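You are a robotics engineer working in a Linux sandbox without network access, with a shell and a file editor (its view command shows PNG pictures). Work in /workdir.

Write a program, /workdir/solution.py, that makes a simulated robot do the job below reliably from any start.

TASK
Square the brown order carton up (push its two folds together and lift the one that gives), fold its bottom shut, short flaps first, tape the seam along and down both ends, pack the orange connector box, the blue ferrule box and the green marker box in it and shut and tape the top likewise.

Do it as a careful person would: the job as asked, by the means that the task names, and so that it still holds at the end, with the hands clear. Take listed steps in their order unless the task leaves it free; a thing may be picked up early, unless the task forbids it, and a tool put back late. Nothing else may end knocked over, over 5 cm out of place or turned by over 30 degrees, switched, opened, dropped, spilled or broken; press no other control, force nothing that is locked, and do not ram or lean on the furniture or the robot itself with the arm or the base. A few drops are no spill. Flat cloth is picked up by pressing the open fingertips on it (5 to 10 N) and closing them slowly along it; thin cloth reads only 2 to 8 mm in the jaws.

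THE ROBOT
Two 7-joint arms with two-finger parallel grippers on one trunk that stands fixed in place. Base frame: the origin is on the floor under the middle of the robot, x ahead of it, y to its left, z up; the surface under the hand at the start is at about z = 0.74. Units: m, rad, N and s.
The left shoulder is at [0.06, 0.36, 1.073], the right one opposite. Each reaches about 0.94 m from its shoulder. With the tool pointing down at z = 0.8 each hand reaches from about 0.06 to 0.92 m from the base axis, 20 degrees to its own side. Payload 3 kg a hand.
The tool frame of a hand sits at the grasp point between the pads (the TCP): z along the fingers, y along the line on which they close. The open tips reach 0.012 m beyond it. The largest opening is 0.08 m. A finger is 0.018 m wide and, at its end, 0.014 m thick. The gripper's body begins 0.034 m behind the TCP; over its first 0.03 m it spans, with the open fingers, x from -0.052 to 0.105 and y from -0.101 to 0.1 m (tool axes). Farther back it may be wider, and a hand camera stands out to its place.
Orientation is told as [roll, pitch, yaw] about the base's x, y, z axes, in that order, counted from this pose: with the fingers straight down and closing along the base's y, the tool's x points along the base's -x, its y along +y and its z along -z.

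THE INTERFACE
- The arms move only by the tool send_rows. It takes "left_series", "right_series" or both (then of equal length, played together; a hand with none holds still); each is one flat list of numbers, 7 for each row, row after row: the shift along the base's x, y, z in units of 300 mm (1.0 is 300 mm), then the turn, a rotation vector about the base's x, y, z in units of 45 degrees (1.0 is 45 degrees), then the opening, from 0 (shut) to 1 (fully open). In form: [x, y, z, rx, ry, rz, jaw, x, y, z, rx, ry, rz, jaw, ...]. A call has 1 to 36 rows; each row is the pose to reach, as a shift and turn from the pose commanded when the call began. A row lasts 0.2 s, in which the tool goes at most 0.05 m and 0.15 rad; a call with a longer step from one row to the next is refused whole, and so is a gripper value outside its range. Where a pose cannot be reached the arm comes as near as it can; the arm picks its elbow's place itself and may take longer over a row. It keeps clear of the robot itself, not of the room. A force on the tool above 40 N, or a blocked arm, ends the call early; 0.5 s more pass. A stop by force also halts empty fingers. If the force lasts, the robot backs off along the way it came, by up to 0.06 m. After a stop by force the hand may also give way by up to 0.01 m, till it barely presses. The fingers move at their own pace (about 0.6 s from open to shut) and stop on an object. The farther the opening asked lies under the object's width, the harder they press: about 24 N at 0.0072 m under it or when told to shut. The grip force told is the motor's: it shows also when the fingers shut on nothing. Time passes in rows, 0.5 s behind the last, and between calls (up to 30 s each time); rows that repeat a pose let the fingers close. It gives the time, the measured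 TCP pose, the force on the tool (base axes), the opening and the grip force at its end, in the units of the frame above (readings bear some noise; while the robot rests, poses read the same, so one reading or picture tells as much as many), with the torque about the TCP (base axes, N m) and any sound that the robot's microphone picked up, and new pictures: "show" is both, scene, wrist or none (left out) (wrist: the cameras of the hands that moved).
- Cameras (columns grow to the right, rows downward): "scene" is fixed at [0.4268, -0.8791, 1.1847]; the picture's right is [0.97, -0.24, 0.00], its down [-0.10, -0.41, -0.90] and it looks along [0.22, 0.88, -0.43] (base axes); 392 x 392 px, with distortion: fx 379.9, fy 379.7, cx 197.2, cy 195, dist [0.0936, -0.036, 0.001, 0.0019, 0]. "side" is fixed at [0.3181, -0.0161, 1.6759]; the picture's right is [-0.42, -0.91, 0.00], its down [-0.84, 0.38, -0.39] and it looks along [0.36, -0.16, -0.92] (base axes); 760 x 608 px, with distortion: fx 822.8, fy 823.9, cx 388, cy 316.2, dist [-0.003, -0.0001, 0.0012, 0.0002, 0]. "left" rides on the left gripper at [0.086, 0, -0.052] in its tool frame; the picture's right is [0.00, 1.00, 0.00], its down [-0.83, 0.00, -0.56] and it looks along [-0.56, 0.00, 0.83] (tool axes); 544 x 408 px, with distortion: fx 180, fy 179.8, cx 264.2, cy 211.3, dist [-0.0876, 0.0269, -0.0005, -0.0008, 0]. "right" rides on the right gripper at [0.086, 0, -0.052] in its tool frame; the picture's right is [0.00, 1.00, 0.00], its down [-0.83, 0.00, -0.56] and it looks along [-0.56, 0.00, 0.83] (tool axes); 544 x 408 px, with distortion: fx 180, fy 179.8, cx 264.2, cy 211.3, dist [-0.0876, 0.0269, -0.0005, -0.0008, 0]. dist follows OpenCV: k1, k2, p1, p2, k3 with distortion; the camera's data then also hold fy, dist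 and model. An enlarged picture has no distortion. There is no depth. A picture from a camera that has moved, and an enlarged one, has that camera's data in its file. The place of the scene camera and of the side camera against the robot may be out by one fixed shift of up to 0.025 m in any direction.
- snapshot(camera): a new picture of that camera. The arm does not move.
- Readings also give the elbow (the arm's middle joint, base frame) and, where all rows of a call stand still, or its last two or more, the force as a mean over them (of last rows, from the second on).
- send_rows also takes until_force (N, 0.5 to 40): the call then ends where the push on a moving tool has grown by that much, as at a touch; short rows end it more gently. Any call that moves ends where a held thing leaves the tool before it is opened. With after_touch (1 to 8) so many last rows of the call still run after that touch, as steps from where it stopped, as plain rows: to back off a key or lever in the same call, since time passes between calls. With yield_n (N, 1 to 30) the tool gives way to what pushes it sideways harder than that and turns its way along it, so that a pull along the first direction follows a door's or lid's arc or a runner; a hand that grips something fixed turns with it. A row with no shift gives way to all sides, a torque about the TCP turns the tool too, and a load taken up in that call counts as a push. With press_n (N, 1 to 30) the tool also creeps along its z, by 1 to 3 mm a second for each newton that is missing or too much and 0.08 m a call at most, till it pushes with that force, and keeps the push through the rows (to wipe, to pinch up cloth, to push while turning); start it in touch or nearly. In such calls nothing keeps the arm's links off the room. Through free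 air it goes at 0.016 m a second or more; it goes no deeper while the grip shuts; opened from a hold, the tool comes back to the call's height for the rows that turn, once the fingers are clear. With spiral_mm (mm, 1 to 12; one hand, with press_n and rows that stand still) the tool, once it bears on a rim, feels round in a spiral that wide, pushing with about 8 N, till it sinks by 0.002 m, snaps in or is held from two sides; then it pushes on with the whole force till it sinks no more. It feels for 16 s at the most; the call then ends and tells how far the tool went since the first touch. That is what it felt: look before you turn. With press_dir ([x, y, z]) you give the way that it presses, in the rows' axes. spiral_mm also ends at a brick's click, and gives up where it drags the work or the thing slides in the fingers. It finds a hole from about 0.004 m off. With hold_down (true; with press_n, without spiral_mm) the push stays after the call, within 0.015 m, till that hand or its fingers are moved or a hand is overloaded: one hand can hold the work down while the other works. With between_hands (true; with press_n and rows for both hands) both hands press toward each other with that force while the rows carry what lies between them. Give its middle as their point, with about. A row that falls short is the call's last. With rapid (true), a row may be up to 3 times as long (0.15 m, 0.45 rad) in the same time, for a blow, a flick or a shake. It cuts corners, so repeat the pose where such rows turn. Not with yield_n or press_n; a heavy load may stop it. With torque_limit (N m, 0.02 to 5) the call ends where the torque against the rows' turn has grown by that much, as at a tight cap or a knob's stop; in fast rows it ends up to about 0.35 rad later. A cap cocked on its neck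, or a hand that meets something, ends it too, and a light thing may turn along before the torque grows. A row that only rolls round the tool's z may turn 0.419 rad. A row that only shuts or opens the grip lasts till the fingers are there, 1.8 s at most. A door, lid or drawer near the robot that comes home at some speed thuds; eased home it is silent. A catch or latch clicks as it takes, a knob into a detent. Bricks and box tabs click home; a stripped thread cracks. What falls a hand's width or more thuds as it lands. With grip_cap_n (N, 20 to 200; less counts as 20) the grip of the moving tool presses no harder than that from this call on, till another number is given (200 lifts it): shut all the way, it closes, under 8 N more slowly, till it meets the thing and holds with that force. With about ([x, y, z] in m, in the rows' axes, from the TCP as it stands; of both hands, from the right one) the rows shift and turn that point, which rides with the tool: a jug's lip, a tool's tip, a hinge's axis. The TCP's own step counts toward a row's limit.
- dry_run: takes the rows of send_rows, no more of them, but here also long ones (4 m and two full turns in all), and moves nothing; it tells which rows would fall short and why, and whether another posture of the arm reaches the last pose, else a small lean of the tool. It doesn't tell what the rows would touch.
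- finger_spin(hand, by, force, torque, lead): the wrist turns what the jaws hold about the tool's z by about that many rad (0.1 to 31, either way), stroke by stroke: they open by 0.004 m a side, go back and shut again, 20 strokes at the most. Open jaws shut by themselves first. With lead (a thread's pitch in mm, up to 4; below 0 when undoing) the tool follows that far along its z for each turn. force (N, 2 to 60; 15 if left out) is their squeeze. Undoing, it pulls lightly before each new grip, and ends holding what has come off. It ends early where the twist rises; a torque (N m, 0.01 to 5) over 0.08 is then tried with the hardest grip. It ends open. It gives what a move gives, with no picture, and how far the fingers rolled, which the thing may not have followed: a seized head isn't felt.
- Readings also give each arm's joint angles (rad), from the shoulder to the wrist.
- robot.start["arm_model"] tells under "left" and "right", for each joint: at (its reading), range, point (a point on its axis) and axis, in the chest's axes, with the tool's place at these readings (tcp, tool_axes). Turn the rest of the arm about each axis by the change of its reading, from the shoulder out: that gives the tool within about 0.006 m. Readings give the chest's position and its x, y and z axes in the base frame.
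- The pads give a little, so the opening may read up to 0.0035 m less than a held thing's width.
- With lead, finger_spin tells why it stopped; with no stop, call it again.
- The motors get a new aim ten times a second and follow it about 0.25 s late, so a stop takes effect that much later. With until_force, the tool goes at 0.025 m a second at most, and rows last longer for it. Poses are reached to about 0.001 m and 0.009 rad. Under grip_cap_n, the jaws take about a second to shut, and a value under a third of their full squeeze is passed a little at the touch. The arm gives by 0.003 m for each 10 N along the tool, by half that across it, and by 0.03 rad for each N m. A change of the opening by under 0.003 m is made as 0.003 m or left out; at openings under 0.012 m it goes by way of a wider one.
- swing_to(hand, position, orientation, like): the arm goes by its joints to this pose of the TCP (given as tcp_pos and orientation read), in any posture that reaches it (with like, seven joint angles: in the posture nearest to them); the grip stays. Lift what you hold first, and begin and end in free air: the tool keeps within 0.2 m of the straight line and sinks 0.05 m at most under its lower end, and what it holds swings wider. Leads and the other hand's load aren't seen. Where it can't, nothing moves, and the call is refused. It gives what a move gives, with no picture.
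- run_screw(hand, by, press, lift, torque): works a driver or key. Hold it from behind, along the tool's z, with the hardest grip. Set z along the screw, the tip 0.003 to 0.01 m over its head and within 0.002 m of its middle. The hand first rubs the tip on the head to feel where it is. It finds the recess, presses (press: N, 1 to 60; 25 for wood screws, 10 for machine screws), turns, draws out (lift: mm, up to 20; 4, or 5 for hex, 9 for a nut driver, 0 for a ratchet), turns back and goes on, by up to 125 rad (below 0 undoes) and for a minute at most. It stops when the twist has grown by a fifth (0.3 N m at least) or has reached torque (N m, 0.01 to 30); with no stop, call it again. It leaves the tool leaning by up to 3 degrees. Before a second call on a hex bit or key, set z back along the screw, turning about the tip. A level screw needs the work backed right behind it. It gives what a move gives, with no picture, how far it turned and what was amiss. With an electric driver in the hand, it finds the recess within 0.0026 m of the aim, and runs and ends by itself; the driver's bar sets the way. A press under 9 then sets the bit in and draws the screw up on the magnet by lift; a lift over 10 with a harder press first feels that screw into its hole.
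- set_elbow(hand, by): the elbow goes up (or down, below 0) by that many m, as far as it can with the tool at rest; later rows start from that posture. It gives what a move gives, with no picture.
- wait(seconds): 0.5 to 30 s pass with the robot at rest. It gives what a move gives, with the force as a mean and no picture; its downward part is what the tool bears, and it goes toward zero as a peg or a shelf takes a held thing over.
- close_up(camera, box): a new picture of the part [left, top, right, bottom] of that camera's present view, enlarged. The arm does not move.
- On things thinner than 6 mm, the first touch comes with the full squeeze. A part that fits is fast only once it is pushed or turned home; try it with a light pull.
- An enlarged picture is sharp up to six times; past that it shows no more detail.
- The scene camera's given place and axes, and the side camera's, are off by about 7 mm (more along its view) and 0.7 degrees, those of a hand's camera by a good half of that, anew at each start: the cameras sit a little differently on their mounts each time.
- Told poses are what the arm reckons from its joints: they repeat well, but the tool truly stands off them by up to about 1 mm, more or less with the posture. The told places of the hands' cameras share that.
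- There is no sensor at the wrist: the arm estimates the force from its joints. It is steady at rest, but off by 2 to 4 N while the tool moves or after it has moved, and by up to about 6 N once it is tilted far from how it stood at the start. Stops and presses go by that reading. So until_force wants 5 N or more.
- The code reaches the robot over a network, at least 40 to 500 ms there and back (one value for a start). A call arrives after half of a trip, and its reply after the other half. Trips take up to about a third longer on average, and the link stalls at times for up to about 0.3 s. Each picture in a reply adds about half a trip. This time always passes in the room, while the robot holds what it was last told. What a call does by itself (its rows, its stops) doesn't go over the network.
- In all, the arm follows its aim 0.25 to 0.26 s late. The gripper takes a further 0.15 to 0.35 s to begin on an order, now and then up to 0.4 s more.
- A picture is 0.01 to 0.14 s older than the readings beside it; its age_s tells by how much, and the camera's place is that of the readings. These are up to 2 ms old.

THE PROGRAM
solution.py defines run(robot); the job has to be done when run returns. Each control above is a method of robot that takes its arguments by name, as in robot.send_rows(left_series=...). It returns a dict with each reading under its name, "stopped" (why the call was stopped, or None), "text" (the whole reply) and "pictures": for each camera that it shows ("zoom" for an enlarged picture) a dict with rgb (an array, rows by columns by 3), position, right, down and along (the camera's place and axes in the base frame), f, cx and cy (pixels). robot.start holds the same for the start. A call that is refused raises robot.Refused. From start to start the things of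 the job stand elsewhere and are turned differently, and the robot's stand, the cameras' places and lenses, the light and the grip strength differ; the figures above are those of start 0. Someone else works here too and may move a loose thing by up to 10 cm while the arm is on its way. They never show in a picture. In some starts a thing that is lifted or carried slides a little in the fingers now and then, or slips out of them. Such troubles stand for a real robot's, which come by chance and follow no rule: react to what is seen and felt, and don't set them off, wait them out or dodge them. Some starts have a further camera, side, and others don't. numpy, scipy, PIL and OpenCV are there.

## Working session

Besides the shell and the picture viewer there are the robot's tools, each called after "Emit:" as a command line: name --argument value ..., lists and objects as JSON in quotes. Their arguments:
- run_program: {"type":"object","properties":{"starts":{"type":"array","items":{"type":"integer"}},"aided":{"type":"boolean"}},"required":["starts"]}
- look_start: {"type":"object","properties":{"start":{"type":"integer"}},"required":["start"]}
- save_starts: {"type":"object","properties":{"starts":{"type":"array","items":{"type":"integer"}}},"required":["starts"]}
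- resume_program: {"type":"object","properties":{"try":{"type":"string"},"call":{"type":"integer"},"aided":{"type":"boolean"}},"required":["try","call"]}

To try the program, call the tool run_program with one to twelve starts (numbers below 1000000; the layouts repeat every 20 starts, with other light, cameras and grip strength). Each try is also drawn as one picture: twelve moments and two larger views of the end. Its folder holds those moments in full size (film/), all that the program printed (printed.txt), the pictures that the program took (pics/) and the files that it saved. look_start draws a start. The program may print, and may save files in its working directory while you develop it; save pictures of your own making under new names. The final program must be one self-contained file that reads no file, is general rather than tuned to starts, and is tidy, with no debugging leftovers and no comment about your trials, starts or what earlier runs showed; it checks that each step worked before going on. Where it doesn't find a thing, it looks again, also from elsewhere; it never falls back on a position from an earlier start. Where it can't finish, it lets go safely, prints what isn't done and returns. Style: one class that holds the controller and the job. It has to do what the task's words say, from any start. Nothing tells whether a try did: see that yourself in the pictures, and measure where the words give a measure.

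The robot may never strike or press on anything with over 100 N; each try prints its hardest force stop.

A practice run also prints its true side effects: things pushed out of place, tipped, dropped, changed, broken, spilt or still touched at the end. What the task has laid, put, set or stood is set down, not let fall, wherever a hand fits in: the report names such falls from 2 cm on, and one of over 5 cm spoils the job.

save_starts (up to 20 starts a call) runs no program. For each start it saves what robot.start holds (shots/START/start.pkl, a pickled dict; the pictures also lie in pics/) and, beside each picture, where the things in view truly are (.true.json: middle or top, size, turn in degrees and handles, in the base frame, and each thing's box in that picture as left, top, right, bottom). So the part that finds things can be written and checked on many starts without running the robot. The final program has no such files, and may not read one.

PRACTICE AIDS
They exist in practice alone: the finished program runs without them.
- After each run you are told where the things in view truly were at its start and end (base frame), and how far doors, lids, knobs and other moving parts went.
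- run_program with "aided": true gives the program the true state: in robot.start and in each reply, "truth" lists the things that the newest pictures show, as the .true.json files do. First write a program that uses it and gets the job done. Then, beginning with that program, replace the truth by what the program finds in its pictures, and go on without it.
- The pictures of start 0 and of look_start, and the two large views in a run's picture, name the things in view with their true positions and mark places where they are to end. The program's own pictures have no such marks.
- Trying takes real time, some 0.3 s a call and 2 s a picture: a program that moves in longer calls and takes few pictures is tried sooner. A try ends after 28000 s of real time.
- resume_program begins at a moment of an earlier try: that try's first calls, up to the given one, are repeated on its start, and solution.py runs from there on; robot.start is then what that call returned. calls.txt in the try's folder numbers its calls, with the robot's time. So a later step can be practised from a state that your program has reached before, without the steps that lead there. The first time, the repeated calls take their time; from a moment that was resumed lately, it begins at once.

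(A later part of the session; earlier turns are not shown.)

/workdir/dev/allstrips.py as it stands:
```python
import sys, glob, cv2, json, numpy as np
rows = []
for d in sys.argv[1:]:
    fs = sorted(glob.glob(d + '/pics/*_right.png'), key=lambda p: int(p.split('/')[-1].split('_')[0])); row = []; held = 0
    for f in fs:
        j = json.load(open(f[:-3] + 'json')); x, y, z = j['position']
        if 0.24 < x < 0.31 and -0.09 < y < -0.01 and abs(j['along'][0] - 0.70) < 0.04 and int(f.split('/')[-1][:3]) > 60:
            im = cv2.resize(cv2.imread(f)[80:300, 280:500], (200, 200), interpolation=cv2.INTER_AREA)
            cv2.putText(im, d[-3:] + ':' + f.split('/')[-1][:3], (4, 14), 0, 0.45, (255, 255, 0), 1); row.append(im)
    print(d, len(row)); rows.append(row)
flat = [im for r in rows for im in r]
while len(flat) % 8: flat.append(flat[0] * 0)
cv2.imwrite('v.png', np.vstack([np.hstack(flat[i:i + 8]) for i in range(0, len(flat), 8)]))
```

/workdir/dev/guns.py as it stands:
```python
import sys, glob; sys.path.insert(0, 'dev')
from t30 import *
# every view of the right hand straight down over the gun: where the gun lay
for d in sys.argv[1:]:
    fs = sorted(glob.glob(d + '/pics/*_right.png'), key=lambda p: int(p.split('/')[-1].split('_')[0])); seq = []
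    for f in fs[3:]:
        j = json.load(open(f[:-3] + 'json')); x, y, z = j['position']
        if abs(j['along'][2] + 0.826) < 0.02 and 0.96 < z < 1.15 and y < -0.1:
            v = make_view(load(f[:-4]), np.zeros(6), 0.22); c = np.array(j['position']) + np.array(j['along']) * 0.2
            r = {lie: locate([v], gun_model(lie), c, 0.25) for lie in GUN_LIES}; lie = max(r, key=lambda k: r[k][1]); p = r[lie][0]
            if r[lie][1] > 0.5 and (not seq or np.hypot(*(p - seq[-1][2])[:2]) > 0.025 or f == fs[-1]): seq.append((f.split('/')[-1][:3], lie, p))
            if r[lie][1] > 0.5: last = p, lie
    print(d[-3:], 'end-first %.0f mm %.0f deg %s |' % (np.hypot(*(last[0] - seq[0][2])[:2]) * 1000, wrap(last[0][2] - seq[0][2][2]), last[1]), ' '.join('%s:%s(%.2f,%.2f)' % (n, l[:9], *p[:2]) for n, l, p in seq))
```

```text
truly, parts that move: brown order carton back wall turns from 90 (shut) to 0 (open) degrees: 178 at the start, 90.4 to 178 on the way, 92.4 at the end; brown order carton back top flap turns from 90 (shut) to 0 (open) degrees: 0 at the start, -44.5 to 90.3 on the way, 90.1 at the end; brown order carton back bottom flap turns from 90 (shut) to 0 (open) degrees: 0 at the start, 0 to 90.3 on the way, 90 at the end; brown order carton left wall turns from 90 (shut) to 0 (open) degrees: 2 at the start, 2 to 89.6 on the way, 87.6 at the end; brown order carton front top flap turns from 90 (shut) to 0 (open) degrees: 0 at the start, -44.3 to 90.3 on the way, 90.1 at the end; brown order carton left top flap turns from 90 (shut) to 0 (open) degrees: 0 at the start, -42.8 to 103.2 on the way, 89.8 at the end; brown order carton front bottom flap turns from 90 (shut) to 0 (open) degrees: 0 at the start, 0 to 90.3 on the way, 90 at the end; brown order carton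 left bottom flap turns from 90 (shut) to 0 (open) degrees: 0 at the start, 0 to 167 on the way, 89.7 at the end
The carton is packed and taped.

start 199: the program ran to its end; ended at 695 s after 287 calls; force stops 0; side effects: none; picture: runs/095_start199/film.png
truly, at the start (base frame, m): brown order carton middle [0.417, 0.032, 0.742], turned -10.0 degrees; orange connector box middle [0.404, 0.239, 0.76], turned 95.0 degrees; brown order carton inside top [0.409, -0.012, 0.823], turned -10.0 degrees; blue ferrule box middle [0.719, 0.178, 0.758], turned -4.0 degrees; green marker box middle [0.567, 0.216, 0.756], turned 36.0 degrees; brown order carton back bottom flap middle [0.559, -0.085, 0.751], turned to 0.0 degrees (shut 90.0, open 0.0); brown order carton right bottom flap middle [0.589, -0.086, 0.745], turned to -0.0 degrees (shut 90.0, open 0.0); brown order carton back wall middle [0.574, 0.005, 0.751], turned to 178.0 degrees (shut 90.0, open 0.0); brown order carton front bottom flap middle [0.401, -0.058, 0.742], turned to 0.0 degrees (shut 90.0, open 0.0); brown order carton left bottom flap middle [0.372, -0.049, 0.748], turned to 0.0 degrees (shut 90.0, open 0.0); blue tape gun middle [0.507, -0.33, 0.769], turned 30.0 degrees; brown order carton left wall middle [0.387, 0.037, 0.748], turned to 2.0 degrees (shut 90.0, open 0.0); brown order carton back top flap middle [0.59, 0.095, 0.751], turned to 0.0 degrees (shut 90.0, open 0.0); brown order carton front top flap middle [0.432, 0.122, 0.742], turned to 0.0 degrees (shut 90.0, open 0.0); brown order carton left top flap middle [0.402, 0.124, 0.748], turned to 0.0 degrees (shut 90.0, open 0.0); carton leaflet middle [0.871, -0.183, 0.873], turned -104.0 degrees
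truly, at the end (base frame, m): brown order carton middle [0.483, 0.199, 0.792], turned 13.0 degrees; orange connector box middle [0.504, 0.114, 0.763], turned -77.0 degrees; brown order carton inside top [0.501, 0.12, 0.748], turned 13.0 degrees; blue ferrule box middle [0.573, 0.131, 0.765], turned 102.0 degrees; green marker box middle [0.43, 0.097, 0.763], turned -73.0 degrees; brown order carton left top flap middle [0.435, 0.106, 0.839], turned to 89.8 degrees (shut 90.0, open 0.0); brown order carton front top flap middle [0.492, 0.16, 0.843], turned to 90.1 degrees (shut 90.0, open 0.0); brown order carton back top flap middle [0.517, 0.081, 0.843], turned to 90.1 degrees (shut 90.0, open 0.0); brown order carton left wall middle [0.396, 0.095, 0.792], turned to 87.6 degrees (shut 90.0, open 0.0); brown order carton back wall middle [0.526, 0.041, 0.792], turned to 92.4 degrees (shut 90.0, open 0.0); brown order carton left bottom flap middle [0.435, 0.106, 0.745], turned to 89.7 degrees (shut 90.0, open 0.0); brown order carton front bottom flap middle [0.492, 0.16, 0.742], turned to 90.0 degrees (shut 90.0, open 0.0); brown order carton back bottom flap middle [0.517, 0.081, 0.742], turned to 90.0 degrees (shut 90.0, open 0.0); blue tape gun middle [0.509, -0.33, 0.769], turned 29.0 degrees
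truly, parts that move: brown order carton back bottom flap turns from 90 (shut) to 0 (open) degrees: 0 at the start, -0.2 to 90.3 on the way, 90 at the end; brown order carton right bottom flap turns from 90 (shut) to 0 (open) degrees: -0 at the start, -0.1 to 164.2 on the way, 89.7 at the end; brown order carton back wall turns from 90 (shut) to 0 (open) degrees: 178 at the start, 89.6 to 178 on the way, 92.4 at the end; brown order carton front bottom flap turns from 90 (shut) to 0 (open) degrees: 0 at the start, -0.3 to 90.3 on the way, 90 at the end; brown order carton left bottom flap turns from 90 (shut) to 0 (open) degrees: 0 at the start, 0 to 166 on the way, 89.7 at the end; brown order carton left wall turns from 90 (shut) to 0 (open) degrees: 2 at the start, 2 to 90.4 on the way, 87.6 at the end; brown order carton back top flap turns from 90 (shut) to 0 (open) degrees: 0 at the start, -44.4 to 90.3 on the way, 90.1 at the end; brown order carton front top flap turns from 90 (shut) to 0 (open) degrees: 0 at the start, -44.2 to 90.3 on the way, 90.1 at the end
The carton is packed and taped.

start 200: the program ran to its end; ended at 737 s after 281 calls; force stops 0; side effects: none; picture: runs/095_start200/film.png
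truly, at the start (base frame, m): brown order carton middle [0.609, -0.174, 0.742], turned -64.0 degrees; orange connector box middle [0.516, 0.024, 0.76], turned -54.0 degrees; brown order carton inside top [0.569, -0.194, 0.823], turned -64.0 degrees; blue ferrule box middle [0.559, 0.158, 0.758], turned -9.0 degrees; green marker box middle [0.681, 0.165, 0.756], turned 85.0 degrees; brown order carton back bottom flap middle [0.598, -0.358, 0.751], turned to 0.0 degrees (shut 90.0, open 0.0); brown order carton right bottom flap middle [0.615, -0.384, 0.745], turned to -0.0 degrees (shut 90.0, open 0.0); brown order carton back wall middle [0.68, -0.318, 0.751], turned to 178.0 degrees (shut 90.0, open 0.0); brown order carton right wall middle [0.693, -0.345, 0.745], turned to 2.0 degrees (shut 90.0, open 0.0); brown order carton front bottom flap middle [0.527, -0.215, 0.742], turned to 0.0 degrees (shut 90.0, open 0.0); brown order carton left bottom flap middle [0.517, -0.186, 0.748], turned to 0.0 degrees (shut 90.0, open 0.0); brown order carton left wall middle [0.595, -0.147, 0.748], turned to 2.0 degrees (shut 90.0, open 0.0); brown order carton back top flap middle [0.762, -0.277, 0.751], turned to 0.0 degrees (shut 90.0, open 0.0); brown order carton right top flap middle [0.771, -0.306, 0.745], turned to -0.0 degrees (shut 90.0, open 0.0); brown order carton front top flap middle [0.691, -0.134, 0.742], turned to 0.0 degrees (shut 90.0, open 0.0); brown order carton left top flap middle [0.674, -0.109, 0.748], turned to 0.0 degrees (shut 90.0, open 0.0)
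truly, at the end (base frame, m): brown order carton middle [0.481, 0.201, 0.792], turned 13.0 degrees; orange connector box middle [0.503, 0.114, 0.763], turned 104.0 degrees; brown order carton inside top [0.5, 0.121, 0.748], turned 13.0 degrees; blue ferrule box middle [0.571, 0.134, 0.765], turned 104.0 degrees; green marker box middle [0.428, 0.098, 0.763], turned -76.0 degrees; brown order carton left top flap middle [0.433, 0.107, 0.839], turned to 89.8 degrees (shut 90.0, open 0.0); brown order carton front top flap middle [0.49, 0.161, 0.843], turned to 90.1 degrees (shut 90.0, open 0.0); brown order carton back top flap middle [0.516, 0.083, 0.843], turned to 90.1 degrees (shut 90.0, open 0.0); brown order carton left wall middle [0.394, 0.096, 0.792], turned to 87.6 degrees (shut 90.0, open 0.0); brown order carton back wall middle [0.525, 0.043, 0.792], turned to 92.4 degrees (shut 90.0, open 0.0); brown order carton left bottom flap middle [0.433, 0.107, 0.745], turned to 89.7 degrees (shut 90.0, open 0.0); brown order carton front bottom flap middle [0.49, 0.161, 0.742], turned to 90.0 degrees (shut 90.0, open 0.0); brown order carton back bottom flap middle [0.516, 0.083, 0.742], turned to 90.0 degrees (shut 90.0, open 0.0)
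truly, parts that move: brown order carton back bottom flap turns from 90 (shut) to 0 (open) degrees: 0 at the start, -0.1 to 90.3 on the way, 90 at the end; brown order carton right bottom flap turns from 90 (shut) to 0 (open) degrees: -0 at the start, -0 to 165.6 on the way, 89.7 at the end; brown order carton back wall turns from 90 (shut) to 0 (open) degrees: 178 at the start, 90.4 to 178 on the way, 92.4 at the end; brown order carton right wall turns from 90 (shut) to 0 (open) degrees: 2 at the start, 2 to 89.6 on the way, 87.6 at the end; brown order carton front bottom flap turns from 90 (shut) to 0 (open) degrees: 0 at the start, -0.3 to 90.3 on the way, 90 at the end; brown order carton left bottom flap turns from 90 (shut) to 0 (open) degrees: 0 at the start, 0 to 166.9 on the way, 89.7 at the end; brown order carton left wall turns from 90 (shut) to 0 (open) degrees: 2 at the start, 2 to 89.6 on the way, 87.6 at the end; brown order carton back top flap turns from 90 (shut) to 0 (open) degrees: 0 at the start, -44.3 to 90.3 on the way, 90.1 at the end
The carton is packed and taped.

start 201: the program ran to its end; ended at 1084 s after 465 calls; force stops 0; side effects: none; picture: runs/095_start201/film.png
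truly, at the start (base frame, m): brown order carton middle [0.449, -0.208, 0.742], turned -78.0 degrees; orange connector box middle [0.398, -0.019, 0.76], turned -126.0 degrees; brown order carton inside top [0.406, -0.218, 0.823], turned -78.0 degrees; blue ferrule box middle [0.451, 0.182, 0.758], turned -149.0 degrees; green marker box middle [0.678, 0.03, 0.756], turned 113.0 degrees; brown order carton back wall middle [0.484, -0.364, 0.751], turned to 178.0 degrees (shut 90.0, open 0.0); brown order carton right wall middle [0.491, -0.394, 0.745], turned to 2.0 degrees (shut 90.0, open 0.0); brown order carton back top flap middle [0.573, -0.344, 0.751], turned to 0.0 degrees (shut 90.0, open 0.0); brown order carton back bottom flap middle [0.395, -0.384, 0.751], turned to 0.0 degrees (shut 90.0, open 0.0); brown order carton right bottom flap middle [0.405, -0.412, 0.745], turned to -0.0 degrees (shut 90.0, open 0.0); brown order carton left wall middle [0.443, -0.178, 0.748], turned to 2.0 degrees (shut 90.0, open 0.0); brown order carton front top flap middle [0.539, -0.188, 0.742], turned to 0.0 degrees (shut 90.0, open 0.0); brown order carton front bottom flap middle [0.36, -0.228, 0.742], turned to 0.0 degrees (shut 90.0, open 0.0); brown order carton left top flap middle [0.528, -0.16, 0.748], turned to 0.0 degrees (shut 90.0, open 0.0); brown order carton left bottom flap middle [0.358, -0.197, 0.748], turned to 0.0 degrees (shut 90.0, open 0.0); blue tape gun middle [0.521, -0.609, 0.769], turned 32.0 degrees
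truly, at the end (base frame, m): brown order carton middle [0.489, 0.207, 0.792], turned 7.0 degrees; orange connector box middle [0.5, 0.122, 0.763], turned 97.0 degrees; brown order carton inside top [0.499, 0.126, 0.748], turned 7.0 degrees; blue ferrule box middle [0.57, 0.131, 0.765], turned 97.0 degrees; green marker box middle [0.428, 0.113, 0.763], turned -84.0 degrees; brown order carton left top flap middle [0.431, 0.119, 0.839], turned to 89.7 degrees (shut 90.0, open 0.0); brown order carton front top flap middle [0.494, 0.167, 0.843], turned to 90.0 degrees (shut 90.0, open 0.0); brown order carton back top flap middle [0.51, 0.086, 0.843], turned to 89.9 degrees (shut 90.0, open 0.0); brown order carton left wall middle [0.391, 0.113, 0.792], turned to 87.6 degrees (shut 90.0, open 0.0); brown order carton back wall middle [0.515, 0.046, 0.792], turned to 92.4 degrees (shut 90.0, open 0.0); brown order carton left bottom flap middle [0.431, 0.119, 0.745], turned to 89.7 degrees (shut 90.0, open 0.0); brown order carton front bottom flap middle [0.494, 0.167, 0.742], turned to 90.0 degrees (shut 90.0, open 0.0); brown order carton back bottom flap middle [0.51, 0.086, 0.742], turned to 90.0 degrees (shut 90.0, open 0.0)
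truly, parts that move: brown order carton back wall turns from 90 (shut) to 0 (open) degrees: 178 at the start, 90.1 to 178 on the way, 92.4 at the end; brown order carton right wall turns from 90 (shut) to 0 (open) degrees: 2 at the start, 2 to 89.9 on the way, 87.6 at the end; brown order carton back top flap turns from 90 (shut) to 0 (open) degrees: 0 at the start, -44.2 to 90.3 on the way, 89.9 at the end; brown order carton back bottom flap turns from 90 (shut) to 0 (open) degrees: 0 at the start, -0.4 to 90.3 on the way, 90 at the end; brown order carton right bottom flap turns from 90 (shut) to 0 (open) degrees: -0 at the start, -0 to 168.7 on the way, 89.7 at the end; brown order carton left wall turns from 90 (shut) to 0 (open) degrees: 2 at the start, 2 to 89.9 on the way, 87.6 at the end; brown order carton front top flap turns from 90 (shut) to 0 (open) degrees: 0 at the start, -44.4 to 90.3 on the way, 90 at the end; brown order carton front bottom flap turns from 90 (shut) to 0 (open) degrees: 0 at the start, -0.5 to 90.3 on the way, 90 at the end
The carton is packed and taped.

start 202: the program ran to its end; ended at 823 s after 293 calls; force stops 0; side effects: none; picture: runs/095_start202/film.png
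truly, at the start (base frame, m): brown order carton middle [0.401, -0.098, 0.742], turned -76.0 degrees; orange connector box middle [0.33, 0.131, 0.76], turned 107.0 degrees; brown order carton inside top [0.358, -0.108, 0.823], turned -76.0 degrees; blue ferrule box middle [0.473, 0.15, 0.758], turned -56.0 degrees; green marker box middle [0.671, 0.145, 0.756], turned -22.0 degrees; brown order carton back wall middle [0.439, -0.253, 0.751], turned to 178.0 degrees (shut 90.0, open 0.0); brown order carton back top flap middle [0.528, -0.231, 0.751], turned to 0.0 degrees (shut 90.0, open 0.0); brown order carton right wall middle [0.447, -0.283, 0.745], turned to 2.0 degrees (shut 90.0, open 0.0); brown order carton right top flap middle [0.531, -0.262, 0.745], turned to -0.0 degrees (shut 90.0, open 0.0); brown order carton back bottom flap middle [0.351, -0.275, 0.751], turned to 0.0 degrees (shut 90.0, open 0.0); brown order carton right bottom flap middle [0.362, -0.303, 0.745], turned to -0.0 degrees (shut 90.0, open 0.0); brown order carton front top flap middle [0.49, -0.076, 0.742], turned to 0.0 degrees (shut 90.0, open 0.0); brown order carton left wall middle [0.394, -0.069, 0.748], turned to 2.0 degrees (shut 90.0, open 0.0); brown order carton left top flap middle [0.479, -0.048, 0.748], turned to 0.0 degrees (shut 90.0, open 0.0); brown order carton front bottom flap middle [0.313, -0.12, 0.742], turned to 0.0 degrees (shut 90.0, open 0.0); carton leaflet middle [0.756, -0.129, 0.873], turned -90.0 degrees
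truly, at the end (base frame, m): brown order carton middle [0.48, 0.199, 0.792], turned 14.0 degrees; orange connector box middle [0.502, 0.117, 0.763], turned -76.0 degrees; brown order carton inside top [0.5, 0.12, 0.748], turned 14.0 degrees; blue ferrule box middle [0.569, 0.134, 0.765], turned 103.0 degrees; green marker box middle [0.427, 0.099, 0.763], turned 104.0 degrees; brown order carton left top flap middle [0.433, 0.105, 0.839], turned to 89.8 degrees (shut 90.0, open 0.0); brown order carton front top flap middle [0.49, 0.16, 0.843], turned to 90.1 degrees (shut 90.0, open 0.0); brown order carton back top flap middle [0.516, 0.082, 0.843], turned to 90.1 degrees (shut 90.0, open 0.0); brown order carton left wall middle [0.394, 0.093, 0.792], turned to 87.6 degrees (shut 90.0, open 0.0); brown order carton back wall middle [0.526, 0.042, 0.792], turned to 92.4 degrees (shut 90.0, open 0.0); brown order carton left bottom flap middle [0.433, 0.105, 0.745], turned to 89.7 degrees (shut 90.0, open 0.0); brown order carton front bottom flap middle [0.49, 0.16, 0.742], turned to 90.0 degrees (shut 90.0, open 0.0); brown order carton back bottom flap middle [0.516, 0.082, 0.742], turned to 90.0 degrees (shut 90.0, open 0.0); carton leaflet middle [0.757, -0.129, 0.873], turned -90.0 degrees
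truly, parts that move: brown order carton back wall turns from 90 (shut) to 0 (open) degrees: 178 at the start, 90.1 to 178 on the way, 92.4 at the end; brown order carton back top flap turns from 90 (shut) to 0 (open) degrees: 0 at the start, -44 to 90.3 on the way, 90.1 at the end; brown order carton right wall turns from 90 (shut) to 0 (open) degrees: 2 at the start, 2 to 89.9 on the way, 87.6 at the end; brown order carton right top flap turns from 90 (shut) to 0 (open) degrees: -0 at the start, -43.1 to 103.2 on the way, 89.8 at the end; brown order carton back bottom flap turns from 90 (shut) to 0 (open) degrees: 0 at the start, -0.2 to 90.3 on the way, 90 at the end; brown order carton right bottom flap turns from 90 (shut) to 0 (open) degrees: -0 at the start, -0 to 166.2 on the way, 89.7 at the end; brown order carton front top flap turns from 90 (shut) to 0 (open) degrees: 0 at the start, -44.5 to 90.3 on the way, 90.1 at the end; brown order carton left wall turns from 90 (shut) to 0 (open) degrees: 2 at the start, 2 to 89.9 on the way, 87.6 at the end
The carton is packed and taped.

start 203: the program ran to its end; ended at 684 s after 284 calls; force stops 0; side effects: none; picture: runs/095_start203/film.png
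truly, at the start (base frame, m): brown order carton middle [0.379, -0.024, 0.742], turned -72.0 degrees; orange connector box middle [0.366, 0.286, 0.76], turned -137.0 degrees; brown order carton inside top [0.336, -0.038, 0.823], turned -72.0 degrees; blue ferrule box middle [0.354, 0.165, 0.758], turned -137.0 degrees; green marker box middle [0.596, 0.234, 0.756], turned 120.0 degrees; carton leaflet middle [0.785, -0.178, 0.873], turned -101.0 degrees; brown order carton back top flap middle [0.514, -0.149, 0.751], turned to 0.0 degrees (shut 90.0, open 0.0); brown order carton right top flap middle [0.519, -0.179, 0.745], turned to -0.0 degrees (shut 90.0, open 0.0); brown order carton back wall middle [0.427, -0.177, 0.751], turned to 178.0 degrees (shut 90.0, open 0.0); brown order carton right wall middle [0.436, -0.206, 0.745], turned to 2.0 degrees (shut 90.0, open 0.0); brown order carton front top flap middle [0.466, 0.003, 0.742], turned to 0.0 degrees (shut 90.0, open 0.0); brown order carton left top flap middle [0.453, 0.031, 0.748], turned to 0.0 degrees (shut 90.0, open 0.0); blue tape gun middle [0.45, -0.421, 0.769], turned 5.0 degrees; brown order carton right bottom flap middle [0.353, -0.232, 0.745], turned to -0.0 degrees (shut 90.0, open 0.0); brown order carton back bottom flap middle [0.34, -0.204, 0.751], turned to 0.0 degrees (shut 90.0, open 0.0); brown order carton left wall middle [0.37, 0.004, 0.748], turned to 2.0 degrees (shut 90.0, open 0.0)
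truly, at the end (base frame, m): brown order carton middle [0.482, 0.2, 0.792], turned 14.0 degrees; orange connector box middle [0.504, 0.117, 0.765], turned -77.0 degrees; brown order carton inside top [0.502, 0.121, 0.748], turned 14.0 degrees; blue ferrule box middle [0.57, 0.134, 0.765], turned 104.0 degrees; green marker box middle [0.433, 0.098, 0.763], turned -74.0 degrees; brown order carton left top flap middle [0.435, 0.105, 0.839], turned to 89.8 degrees (shut 90.0, open 0.0); brown order carton front top flap middle [0.492, 0.16, 0.843], turned to 90.1 degrees (shut 90.0, open 0.0); brown order carton back top flap middle [0.518, 0.082, 0.843], turned to 90.1 degrees (shut 90.0, open 0.0); brown order carton left wall middle [0.396, 0.094, 0.792], turned to 87.6 degrees (shut 90.0, open 0.0); brown order carton back wall middle [0.528, 0.043, 0.792], turned to 92.4 degrees (shut 90.0, open 0.0); brown order carton left bottom flap middle [0.435, 0.106, 0.745], turned to 89.7 degrees (shut 90.0, open 0.0); brown order carton front bottom flap middle [0.492, 0.16, 0.742], turned to 90.0 degrees (shut 90.0, open 0.0); brown order carton back bottom flap middle [0.518, 0.082, 0.742], turned to 90.0 degrees (shut 90.0, open 0.0)
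truly, parts that move: brown order carton back top flap turns from 90 (shut) to 0 (open) degrees: 0 at the start, -44.4 to 90.3 on the way, 90.1 at the end; brown order carton right top flap turns from 90 (shut) to 0 (open) degrees: -0 at the start, -42.8 to 102.4 on the way, 89.8 at the end; brown order carton back wall turns from 90 (shut) to 0 (open) degrees: 178 at the start, 90 to 178 on the way, 92.4 at the end; brown order carton right wall turns from 90 (shut) to 0 (open) degrees: 2 at the start, 2 to 90 on the way, 87.6 at the end; brown order carton front top flap turns from 90 (shut) to 0 (open) degrees: 0 at the start, -44.4 to 90.3 on the way, 90.1 at the end; brown order carton left top flap turns from 90 (shut) to 0 (open) degrees: 0 at the start, -43.4 to 102.7 on the way, 89.8 at the end; brown order carton right bottom flap turns from 90 (shut) to 0 (open) degrees: -0 at the start, -0 to 167.4 on the way, 89.7 at the end; brown order carton back bottom flap turns from 90 (shut) to 0 (open) degrees: 0 at the start, -0.2 to 90.3 on the way, 90 at the end
The carton is packed and taped.

start 204: the program ran to its end; ended at 734 s after 282 calls; force stops 0; side effects: none; picture: runs/095_start204/film.png
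truly, at the start (base frame, m): brown order carton middle [0.61, -0.179, 0.742], turned -79.0 degrees; orange connector box middle [0.465, 0.026, 0.76], turned 154.0 degrees; brown order carton inside top [0.567, -0.188, 0.823], turned -79.0 degrees; blue ferrule box middle [0.75, 0.095, 0.758], turned 93.0 degrees; green marker box middle [0.61, 0.066, 0.756], turned -43.0 degrees; brown order carton left bottom flap middle [0.519, -0.167, 0.748], turned to 0.0 degrees (shut 90.0, open 0.0); brown order carton front bottom flap middle [0.521, -0.197, 0.742], turned to 0.0 degrees (shut 90.0, open 0.0); brown order carton back bottom flap middle [0.552, -0.354, 0.751], turned to 0.0 degrees (shut 90.0, open 0.0); brown order carton left wall middle [0.605, -0.15, 0.748], turned to 2.0 degrees (shut 90.0, open 0.0); brown order carton right bottom flap middle [0.561, -0.383, 0.745], turned to -0.0 degrees (shut 90.0, open 0.0); brown order carton back wall middle [0.641, -0.336, 0.751], turned to 178.0 degrees (shut 90.0, open 0.0); brown order carton right wall middle [0.647, -0.366, 0.745], turned to 2.0 degrees (shut 90.0, open 0.0); brown order carton left top flap middle [0.69, -0.133, 0.748], turned to 0.0 degrees (shut 90.0, open 0.0); brown order carton front top flap middle [0.7, -0.162, 0.742], turned to 0.0 degrees (shut 90.0, open 0.0); brown order carton back top flap middle [0.731, -0.318, 0.751], turned to 0.0 degrees (shut 90.0, open 0.0); brown order carton right top flap middle [0.733, -0.349, 0.745], turned to -0.0 degrees (shut 90.0, open 0.0)
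truly, at the end (base frame, m): brown order carton middle [0.485, 0.201, 0.792], turned 14.0 degrees; orange connector box middle [0.508, 0.115, 0.765], turned -76.0 degrees; brown order carton inside top [0.505, 0.121, 0.748], turned 14.0 degrees; blue ferrule box middle [0.573, 0.134, 0.765], turned -76.0 degrees; green marker box middle [0.435, 0.098, 0.763], turned 101.0 degrees; brown order carton left top flap middle [0.439, 0.107, 0.839], turned to 89.8 degrees (shut 90.0, open 0.0); brown order carton front top flap middle [0.495, 0.161, 0.843], turned to 90.1 degrees (shut 90.0, open 0.0); brown order carton back top flap middle [0.521, 0.083, 0.843], turned to 90.1 degrees (shut 90.0, open 0.0); brown order carton left wall middle [0.399, 0.095, 0.792], turned to 87.6 degrees (shut 90.0, open 0.0); brown order carton back wall middle [0.531, 0.043, 0.792], turned to 92.4 degrees (shut 90.0, open 0.0); brown order carton left bottom flap middle [0.439, 0.107, 0.745], turned to 89.7 degrees (shut 90.0, open 0.0); brown order carton front bottom flap middle [0.495, 0.161, 0.742], turned to 90.0 degrees (shut 90.0, open 0.0); brown order carton back bottom flap middle [0.521, 0.083, 0.742], turned to 90.0 degrees (shut 90.0, open 0.0)
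truly, parts that move: brown order carton left bottom flap turns from 90 (shut) to 0 (open) degrees: 0 at the start, 0 to 164.1 on the way, 89.7 at the end; brown order carton front bottom flap turns from 90 (shut) to 0 (open) degrees: 0 at the start, -0.7 to 90.4 on the way, 90 at the end; brown order carton back bottom flap turns from 90 (shut) to 0 (open) degrees: 0 at the start, -0.6 to 90.4 on the way, 90 at the end; brown order carton left wall turns from 90 (shut) to 0 (open) degrees: 2 at the start, 2 to 89.7 on the way, 87.6 at the end; brown order carton right bottom flap turns from 90 (shut) to 0 (open) degrees: -0 at the start, -0 to 168.2 on the way, 89.7 at the end; brown order carton back wall turns from 90 (shut) to 0 (open) degrees: 178 at the start, 90.3 to 178 on the way, 92.4 at the end; brown order carton right wall turns from 90 (shut) to 0 (open) degrees: 2 at the start, 2 to 89.7 on the way, 87.6 at the end; brown order carton left top flap turns from 90 (shut) to 0 (open) degrees: 0 at the start, -43.2 to 103.2 on the way, 89.8 at the end
The carton is packed and taped.

start 205: the program ran to its end; ended at 697 s after 283 calls; force stops 1, the hardest at 40 N; side effects: none; picture: runs/095_start205/film.png
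truly, at the start (base frame, m): brown order carton middle [0.556, -0.112, 0.742], turned -116.0 degrees; orange connector box middle [0.453, 0.243, 0.76], turned -92.0 degrees; brown order carton inside top [0.516, -0.093, 0.823], turned -116.0 degrees; blue ferrule box middle [0.388, 0.042, 0.758], turned 10.0 degrees; green marker box middle [0.578, 0.152, 0.756], turned 123.0 degrees; brown order carton back top flap middle [0.569, -0.296, 0.751], turned to 0.0 degrees (shut 90.0, open 0.0); blue tape gun middle [0.615, -0.449, 0.769], turned 12.0 degrees; brown order carton back wall middle [0.487, -0.256, 0.751], turned to 178.0 degrees (shut 90.0, open 0.0); brown order carton left bottom flap middle [0.49, -0.047, 0.748], turned to 0.0 degrees (shut 90.0, open 0.0); brown order carton back bottom flap middle [0.404, -0.217, 0.751], turned to 0.0 degrees (shut 90.0, open 0.0); brown order carton front top flap middle [0.638, -0.152, 0.742], turned to 0.0 degrees (shut 90.0, open 0.0); brown order carton right bottom flap middle [0.395, -0.246, 0.745], turned to -0.0 degrees (shut 90.0, open 0.0); brown order carton left wall middle [0.569, -0.085, 0.748], turned to 2.0 degrees (shut 90.0, open 0.0); brown order carton left top flap middle [0.648, -0.123, 0.748], turned to 0.0 degrees (shut 90.0, open 0.0); brown order carton front bottom flap middle [0.474, -0.073, 0.742], turned to 0.0 degrees (shut 90.0, open 0.0)
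truly, at the end (base frame, m): brown order carton middle [0.483, 0.201, 0.792], turned 14.0 degrees; orange connector box middle [0.504, 0.119, 0.765], turned 103.0 degrees; brown order carton inside top [0.502, 0.122, 0.748], turned 14.0 degrees; blue ferrule box middle [0.568, 0.136, 0.765], turned 104.0 degrees; green marker box middle [0.428, 0.101, 0.763], turned -76.0 degrees; brown order carton front top flap middle [0.492, 0.162, 0.843], turned to 90.1 degrees (shut 90.0, open 0.0); brown order carton left top flap middle [0.436, 0.107, 0.839], turned to 89.8 degrees (shut 90.0, open 0.0); brown order carton back top flap middle [0.518, 0.084, 0.843], turned to 90.1 degrees (shut 90.0, open 0.0); brown order carton left wall middle [0.397, 0.096, 0.792], turned to 87.6 degrees (shut 90.0, open 0.0); brown order carton back wall middle [0.528, 0.044, 0.792], turned to 92.4 degrees (shut 90.0, open 0.0); brown order carton right top flap middle [0.575, 0.138, 0.839], turned to 89.8 degrees (shut 90.0, open 0.0); brown order carton left bottom flap middle [0.436, 0.107, 0.745], turned to 89.7 degrees (shut 90.0, open 0.0); brown order carton front bottom flap middle [0.492, 0.162, 0.742], turned to 90.0 degrees (shut 90.0, open 0.0); brown order carton back bottom flap middle [0.518, 0.084, 0.742], turned to 90.0 degrees (shut 90.0, open 0.0); brown order carton right wall middle [0.614, 0.149, 0.792], turned to 87.6 degrees (shut 90.0, open 0.0)
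truly, parts that move: brown order carton back top flap turns from 90 (shut) to 0 (open) degrees: 0 at the start, -44.7 to 90.3 on the way, 90.1 at the end; brown order carton back wall turns from 90 (shut) to 0 (open) degrees: 178 at the start, 89.8 to 178 on the way, 92.4 at the end; brown order carton left bottom flap turns from 90 (shut) to 0 (open) degrees: 0 at the start, 0 to 167.8 on the way, 89.7 at the end; brown order carton back bottom flap turns from 90 (shut) to 0 (open) degrees: 0 at the start, -0.1 to 90.3 on the way, 90 at the end; brown order carton front top flap turns from 90 (shut) to 0 (open) degrees: 0 at the start, -44.5 to 90.3 on the way, 90.1 at the end; brown order carton right bottom flap turns from 90 (shut) to 0 (open) degrees: -0 at the start, -0 to 164.7 on the way, 89.7 at the end; brown order carton left wall turns from 90 (shut) to 0 (open) degrees: 2 at the start, 2 to 90.2 on the way, 87.6 at the end; brown order carton left top flap turns from 90 (shut) to 0 (open) degrees: 0 at the start, -42.8 to 103.7 on the way, 89.8 at the end
The carton is packed and taped.

start 209: the program ran to its end; ended at 743 s after 292 calls; force stops 0; side effects: none; picture: runs/095_start209/film.png
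truly, at the start (base frame, m): brown order carton middle [0.442, -0.21, 0.742], turned -63.0 degrees; orange connector box middle [0.319, 0.002, 0.76], turned 57.0 degrees; brown order carton inside top [0.402, -0.23, 0.823], turned -63.0 degrees; blue ferrule box middle [0.42, -0.011, 0.758], turned 67.0 degrees; green marker box middle [0.567, 0.02, 0.756], turned 128.0 degrees; blue tape gun middle [0.439, -0.593, 0.769], turned 17.0 degrees; brown order carton right bottom flap middle [0.45, -0.419, 0.745], turned to -0.0 degrees (shut 90.0, open 0.0); brown order carton back bottom flap middle [0.433, -0.394, 0.751], turned to 0.0 degrees (shut 90.0, open 0.0); brown order carton right wall middle [0.528, -0.379, 0.745], turned to 2.0 degrees (shut 90.0, open 0.0); brown order carton back wall middle [0.514, -0.352, 0.751], turned to 178.0 degrees (shut 90.0, open 0.0); brown order carton back top flap middle [0.596, -0.311, 0.751], turned to 0.0 degrees (shut 90.0, open 0.0); brown order carton left top flap middle [0.506, -0.143, 0.748], turned to 0.0 degrees (shut 90.0, open 0.0); brown order carton left wall middle [0.428, -0.183, 0.748], turned to 2.0 degrees (shut 90.0, open 0.0); brown order carton front top flap middle [0.523, -0.168, 0.742], turned to 0.0 degrees (shut 90.0, open 0.0); brown order carton front bottom flap middle [0.36, -0.251, 0.742], turned to 0.0 degrees (shut 90.0, open 0.0); brown order carton left bottom flap middle [0.35, -0.223, 0.748], turned to 0.0 degrees (shut 90.0, open 0.0)
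truly, at the end (base frame, m): brown order carton middle [0.484, 0.199, 0.792], turned 13.0 degrees; orange connector box middle [0.504, 0.114, 0.763], turned -76.0 degrees; brown order carton inside top [0.502, 0.119, 0.748], turned 13.0 degrees; blue ferrule box middle [0.573, 0.132, 0.765], turned -77.0 degrees; green marker box middle [0.434, 0.099, 0.763], turned -80.0 degrees; brown order carton left top flap middle [0.436, 0.106, 0.839], turned to 89.8 degrees (shut 90.0, open 0.0); brown order carton front top flap middle [0.493, 0.159, 0.843], turned to 90.1 degrees (shut 90.0, open 0.0); brown order carton back top flap middle [0.518, 0.081, 0.843], turned to 90.1 degrees (shut 90.0, open 0.0); brown order carton left wall middle [0.396, 0.095, 0.792], turned to 87.6 degrees (shut 90.0, open 0.0); brown order carton back wall middle [0.527, 0.041, 0.792], turned to 92.4 degrees (shut 90.0, open 0.0); brown order carton left bottom flap middle [0.436, 0.106, 0.745], turned to 89.7 degrees (shut 90.0, open 0.0); brown order carton front bottom flap middle [0.493, 0.159, 0.742], turned to 90.0 degrees (shut 90.0, open 0.0); brown order carton back bottom flap middle [0.518, 0.081, 0.742], turned to 90.0 degrees (shut 90.0, open 0.0)
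truly, parts that move: brown order carton right bottom flap turns from 90 (shut) to 0 (open) degrees: -0 at the start, -0 to 165.7 on the way, 89.7 at the end; brown order carton back bottom flap turns from 90 (shut) to 0 (open) degrees: 0 at the start, -0.6 to 90.3 on the way, 90 at the end; brown order carton right wall turns from 90 (shut) to 0 (open) degrees: 2 at the start, 2 to 90 on the way, 87.6 at the end; brown order carton back wall turns from 90 (shut) to 0 (open) degrees: 178 at the start, 90 to 178 on the way, 92.4 at the end; brown order carton back top flap turns from 90 (shut) to 0 (open) degrees: 0 at the start, -44.6 to 90.3 on the way, 90.1 at the end; brown order carton left top flap turns from 90 (shut) to 0 (open) degrees: 0 at the start, -43.1 to 103.9 on the way, 89.8 at the end; brown order carton left wall turns from 90 (shut) to 0 (open) degrees: 2 at the start, 2 to 90 on the way, 87.6 at the end; brown order carton front top flap turns from 90 (shut) to 0 (open) degrees: 0 at the start, -44.2 to 90.3 on the way, 90.1 at the end
The carton is packed and taped.

start 210: the program ran to its end; ended at 728 s after 290 calls; force stops 0; side effects: none; picture: runs/095_start210/film.png
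truly, at the start (base frame, m): brown order carton middle [0.425, -0.161, 0.742], turned 8.0 degrees; orange connector box middle [0.448, 0.199, 0.76], turned 109.0 degrees; brown order carton inside top [0.431, -0.205, 0.823], turned 8.0 degrees; blue ferrule box middle [0.418, 0.071, 0.758], turned -64.0 degrees; green marker box middle [0.62, 0.143, 0.756], turned -21.0 degrees; brown order carton left bottom flap middle [0.407, -0.252, 0.748], turned to 0.0 degrees (shut 90.0, open 0.0); brown order carton front bottom flap middle [0.437, -0.251, 0.742], turned to 0.0 degrees (shut 90.0, open 0.0); brown order carton left wall middle [0.395, -0.165, 0.748], turned to 2.0 degrees (shut 90.0, open 0.0); brown order carton back top flap middle [0.571, -0.049, 0.751], turned to 0.0 degrees (shut 90.0, open 0.0); brown order carton back bottom flap middle [0.596, -0.23, 0.751], turned to 0.0 degrees (shut 90.0, open 0.0); brown order carton right bottom flap middle [0.625, -0.222, 0.745], turned to -0.0 degrees (shut 90.0, open 0.0); brown order carton back wall middle [0.583, -0.139, 0.751], turned to 178.0 degrees (shut 90.0, open 0.0); brown order carton left top flap middle [0.383, -0.078, 0.748], turned to 0.0 degrees (shut 90.0, open 0.0); brown order carton front top flap middle [0.412, -0.07, 0.742], turned to 0.0 degrees (shut 90.0, open 0.0); blue tape gun middle [0.417, -0.598, 0.769], turned 2.0 degrees
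truly, at the end (base frame, m): brown order carton middle [0.48, 0.199, 0.792], turned 15.0 degrees; orange connector box middle [0.503, 0.118, 0.763], turned -76.0 degrees; brown order carton inside top [0.501, 0.12, 0.748], turned 15.0 degrees; blue ferrule box middle [0.571, 0.136, 0.765], turned 105.0 degrees; green marker box middle [0.431, 0.099, 0.763], turned 103.0 degrees; brown order carton left top flap middle [0.434, 0.104, 0.839], turned to 89.8 degrees (shut 90.0, open 0.0); brown order carton front top flap middle [0.49, 0.16, 0.843], turned to 90.1 degrees (shut 90.0, open 0.0); brown order carton back top flap middle [0.517, 0.082, 0.843], turned to 90.1 degrees (shut 90.0, open 0.0); brown order carton left wall middle [0.395, 0.093, 0.792], turned to 87.7 degrees (shut 90.0, open 0.0); brown order carton back wall middle [0.527, 0.043, 0.792], turned to 92.3 degrees (shut 90.0, open 0.0); brown order carton left bottom flap middle [0.434, 0.104, 0.745], turned to 89.7 degrees (shut 90.0, open 0.0); brown order carton front bottom flap middle [0.49, 0.16, 0.742], turned to 90.0 degrees (shut 90.0, open 0.0); brown order carton back bottom flap middle [0.517, 0.082, 0.742], turned to 90.0 degrees (shut 90.0, open 0.0)
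truly, parts that move: brown order carton left bottom flap turns from 90 (shut) to 0 (open) degrees: 0 at the start, 0 to 167 on the way, 89.7 at the end; brown order carton front bottom flap turns from 90 (shut) to 0 (open) degrees: 0 at the start, 0 to 90.3 on the way, 90 at the end; brown order carton left wall turns from 90 (shut) to 0 (open) degrees: 2 at the start, 2 to 89.3 on the way, 87.7 at the end; brown order carton back top flap turns from 90 (shut) to 0 (open) degrees: 0 at the start, -44.7 to 90.3 on the way, 90.1 at the end; brown order carton back bottom flap turns from 90 (shut) to 0 (open) degrees: 0 at the start, 0 to 90.3 on the way, 90 at the end; brown order carton right bottom flap turns from 90 (shut) to 0 (open) degrees: -0 at the start, -0.1 to 163.9 on the way, 89.7 at the end; brown order carton back wall turns from 90 (shut) to 0 (open) degrees: 178 at the start, 90.7 to 178 on the way, 92.3 at the end; brown order carton left top flap turns from 90 (shut) to 0 (open) degrees: 0 at the start, -42.8 to 102.6 on the way, 89.8 at the end
The carton is packed and taped.
```

```bash
cd /workdir; python dev/allstrips.py runs/095_start*; python dev/guns.py runs/095_start*; sed -n 185,220p runs/095_start196/calls.txt | tr '\n' ';'; ls runs/095_start196/pics | grep png | tail -24 | tr '\n' ' '; sed -n 268,300p src/job.py
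```

```text
runs/095_start196 5
runs/095_start197 4
runs/095_start198 4
runs/095_start199 4
runs/095_start200 4
runs/095_start201 7
runs/095_start202 4
runs/095_start203 4
runs/095_start204 4
runs/095_start205 4
runs/095_start209 4
runs/095_start210 4
196 end-first 4 mm 0 deg right face | 095:right fac(0.42,-0.62)
197 end-first 4 mm -0 deg right face | 097:right fac(0.46,-0.49)
198 end-first 5 mm 0 deg right face | 107:right fac(0.54,-0.61)
199 end-first 2 mm -1 deg right face | 104:right fac(0.50,-0.33)
200 end-first 5 mm 0 deg right face | 095:right fac(0.53,-0.61)
201 end-first 6 mm -7 deg right face | 093:right fac(0.52,-0.60) 340:edge, rol(0.52,-0.41) 354:wrong fac(0.43,-0.33) 374:right fac(0.52,-0.60) 396:wrong fac(0.43,-0.26) 416:right fac(0.52,-0.61) 438:right fac(0.42,-0.12) 460:right fac(0.52,-0.60)
202 end-first 5 mm -0 deg right face | 111:right fac(0.55,-0.53)
203 end-first 6 mm 3 deg right face | 096:right fac(0.45,-0.42)
204 end-first 4 mm 0 deg right face | 096:right fac(0.59,-0.56)
205 end-first 7 mm 0 deg right face | 095:right fac(0.62,-0.45)
209 end-first 6 mm -0 deg right face | 096:right fac(0.44,-0.59)
210 end-first 1 mm 1 deg right face | 105:right fac(0.42,-0.60)
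185 472.3 s send_rows;186 472.5 s snapshot;187 474.4 s send_rows;188 476.8 s send_rows;189 478.4 s send_rows;190 478.6 s snapshot;191 480.8 s send_rows;192 481.1 s snapshot;193 482.5 s send_rows;194 484.3 s send_rows;195 484.5 s snapshot;196 486.4 s send_rows;197 493.2 s send_rows;198 495.9 s send_rows;199 497.7 s swing_to;200 497.9 s snapshot;201 498.2 s snapshot;202 506.4 s send_rows;203 508.7 s send_rows;204 511.4 s send_rows;205 511.6 s snapshot;206 511.9 s snapshot;207 520.1 s send_rows;208 523.3 s send_rows;209 525.3 s send_rows;210 530.2 s swing_to;211 530.4 s snapshot;212 530.7 s snapshot;213 538.8 s send_rows;214 541.1 s send_rows;215 543.3 s send_rows;216 543.4 s snapshot;217 543.7 s snapshot;218 546.2 s send_rows;179_right.png 190_left.png 191_right.png 195_left.png 196_right.png 202_left.png 203_right.png 206_left.png 209_left.png 213_left.png 217_left.png 221_left.png 224_left.png 229_left.png 231_left.png 234_left.png 239_left.png 240_right.png 245_left.png 246_right.png 251_left.png 252_right.png 257_left.png 258_right.png     def spread_top(self):
        """Bends the top flaps outward, so that a hand gets down to the carton's floor."""
        def inside(half, inward, angle, radius, gap=0.0125, pace=SLOW):
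            hinge = self.centre + Z * (self.height - 0.006) - inward * half
            return to(on_flap(hinge, inward, angle, radius, -gap), leaning(inward, 22), 1, pace)

        way = [(0, 0.13, 0.028, FAST), (0, 0.073, 0.028, BRISK), (0, 0.073), (-25, 0.072), (-45, 0.063), (-70, 0.058),
               (-92, 0.058), (-60, 0.06, 0.0125, 0.02), (-30, 0.08, 0.0125, BRISK), (0, 0.15, 0.0125, FAST)]
        self.bend_flaps(partial(inside, HALF_SHORT), 2, way, 0, -44)
        self.bend_flaps(partial(inside, HALF_LONG), 1, way, -44, -44)

    def fold_top(self):
        """Folds the short flaps in and holds them there while the first long flap comes over them."""
        def short_flap(inward, angle, radius, pace=SLOW):
            hinge = self.centre + Z * (self.height - 0.008) - inward * HALF_LONG
            rotation = leaning(inward, 25, -np.sign(inward[0]))
            return to(on_flap(hinge, inward, angle, radius, 0.0135) - rotation[:, 2] * 0.003, rotation, 1, pace)

        way = [(-35, 0.15, FAST), (-52, 0.11, FAST), (-55, 0.075, EASY), (-40, 0.066), (-20, 0.062), (0, 0.06), (30, 0.058),
               (60, 0.052), (90, 0.047), (118, 0.045), (90, 0.047, EASY), (50, 0.055, EASY), (10, 0.08, BRISK), (-10, 0.15, FAST)]
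        self.bend_flaps(short_flap, 1, way, 56, -44)
        top, _, left = self.axes(self.height)
        hold = top + left * 0.04
        reach = [(-50, 0.15, FAST), (-75, 0.11, FAST)]
        rise = [(-72, 0.062, EASY), (-45, 0.06), (-20, 0.06), (0, 0.06), (20, 0.06), (40, 0.058), (60, 0.056), (72, 0.055)]
        self.move([to(hold + Z * 0.14, frame(-Z, left), 1), to(hold + Z * 0.07), to(hold + Z * 0.006, pace=SLOW)],
                  [self.long_flap(left, *setting) for setting in reach])
        self.move(right=[self.long_flap(left, *setting) for setting in rise])
        self.move([to(hold + left * 0.015 + Z * 0.1, pace=BRISK), *(self.long_flap(-left, *setting) for setting in reach + rise)])
        self.press_long_flaps()

    # ---------------------------------------------------------------- packing
```

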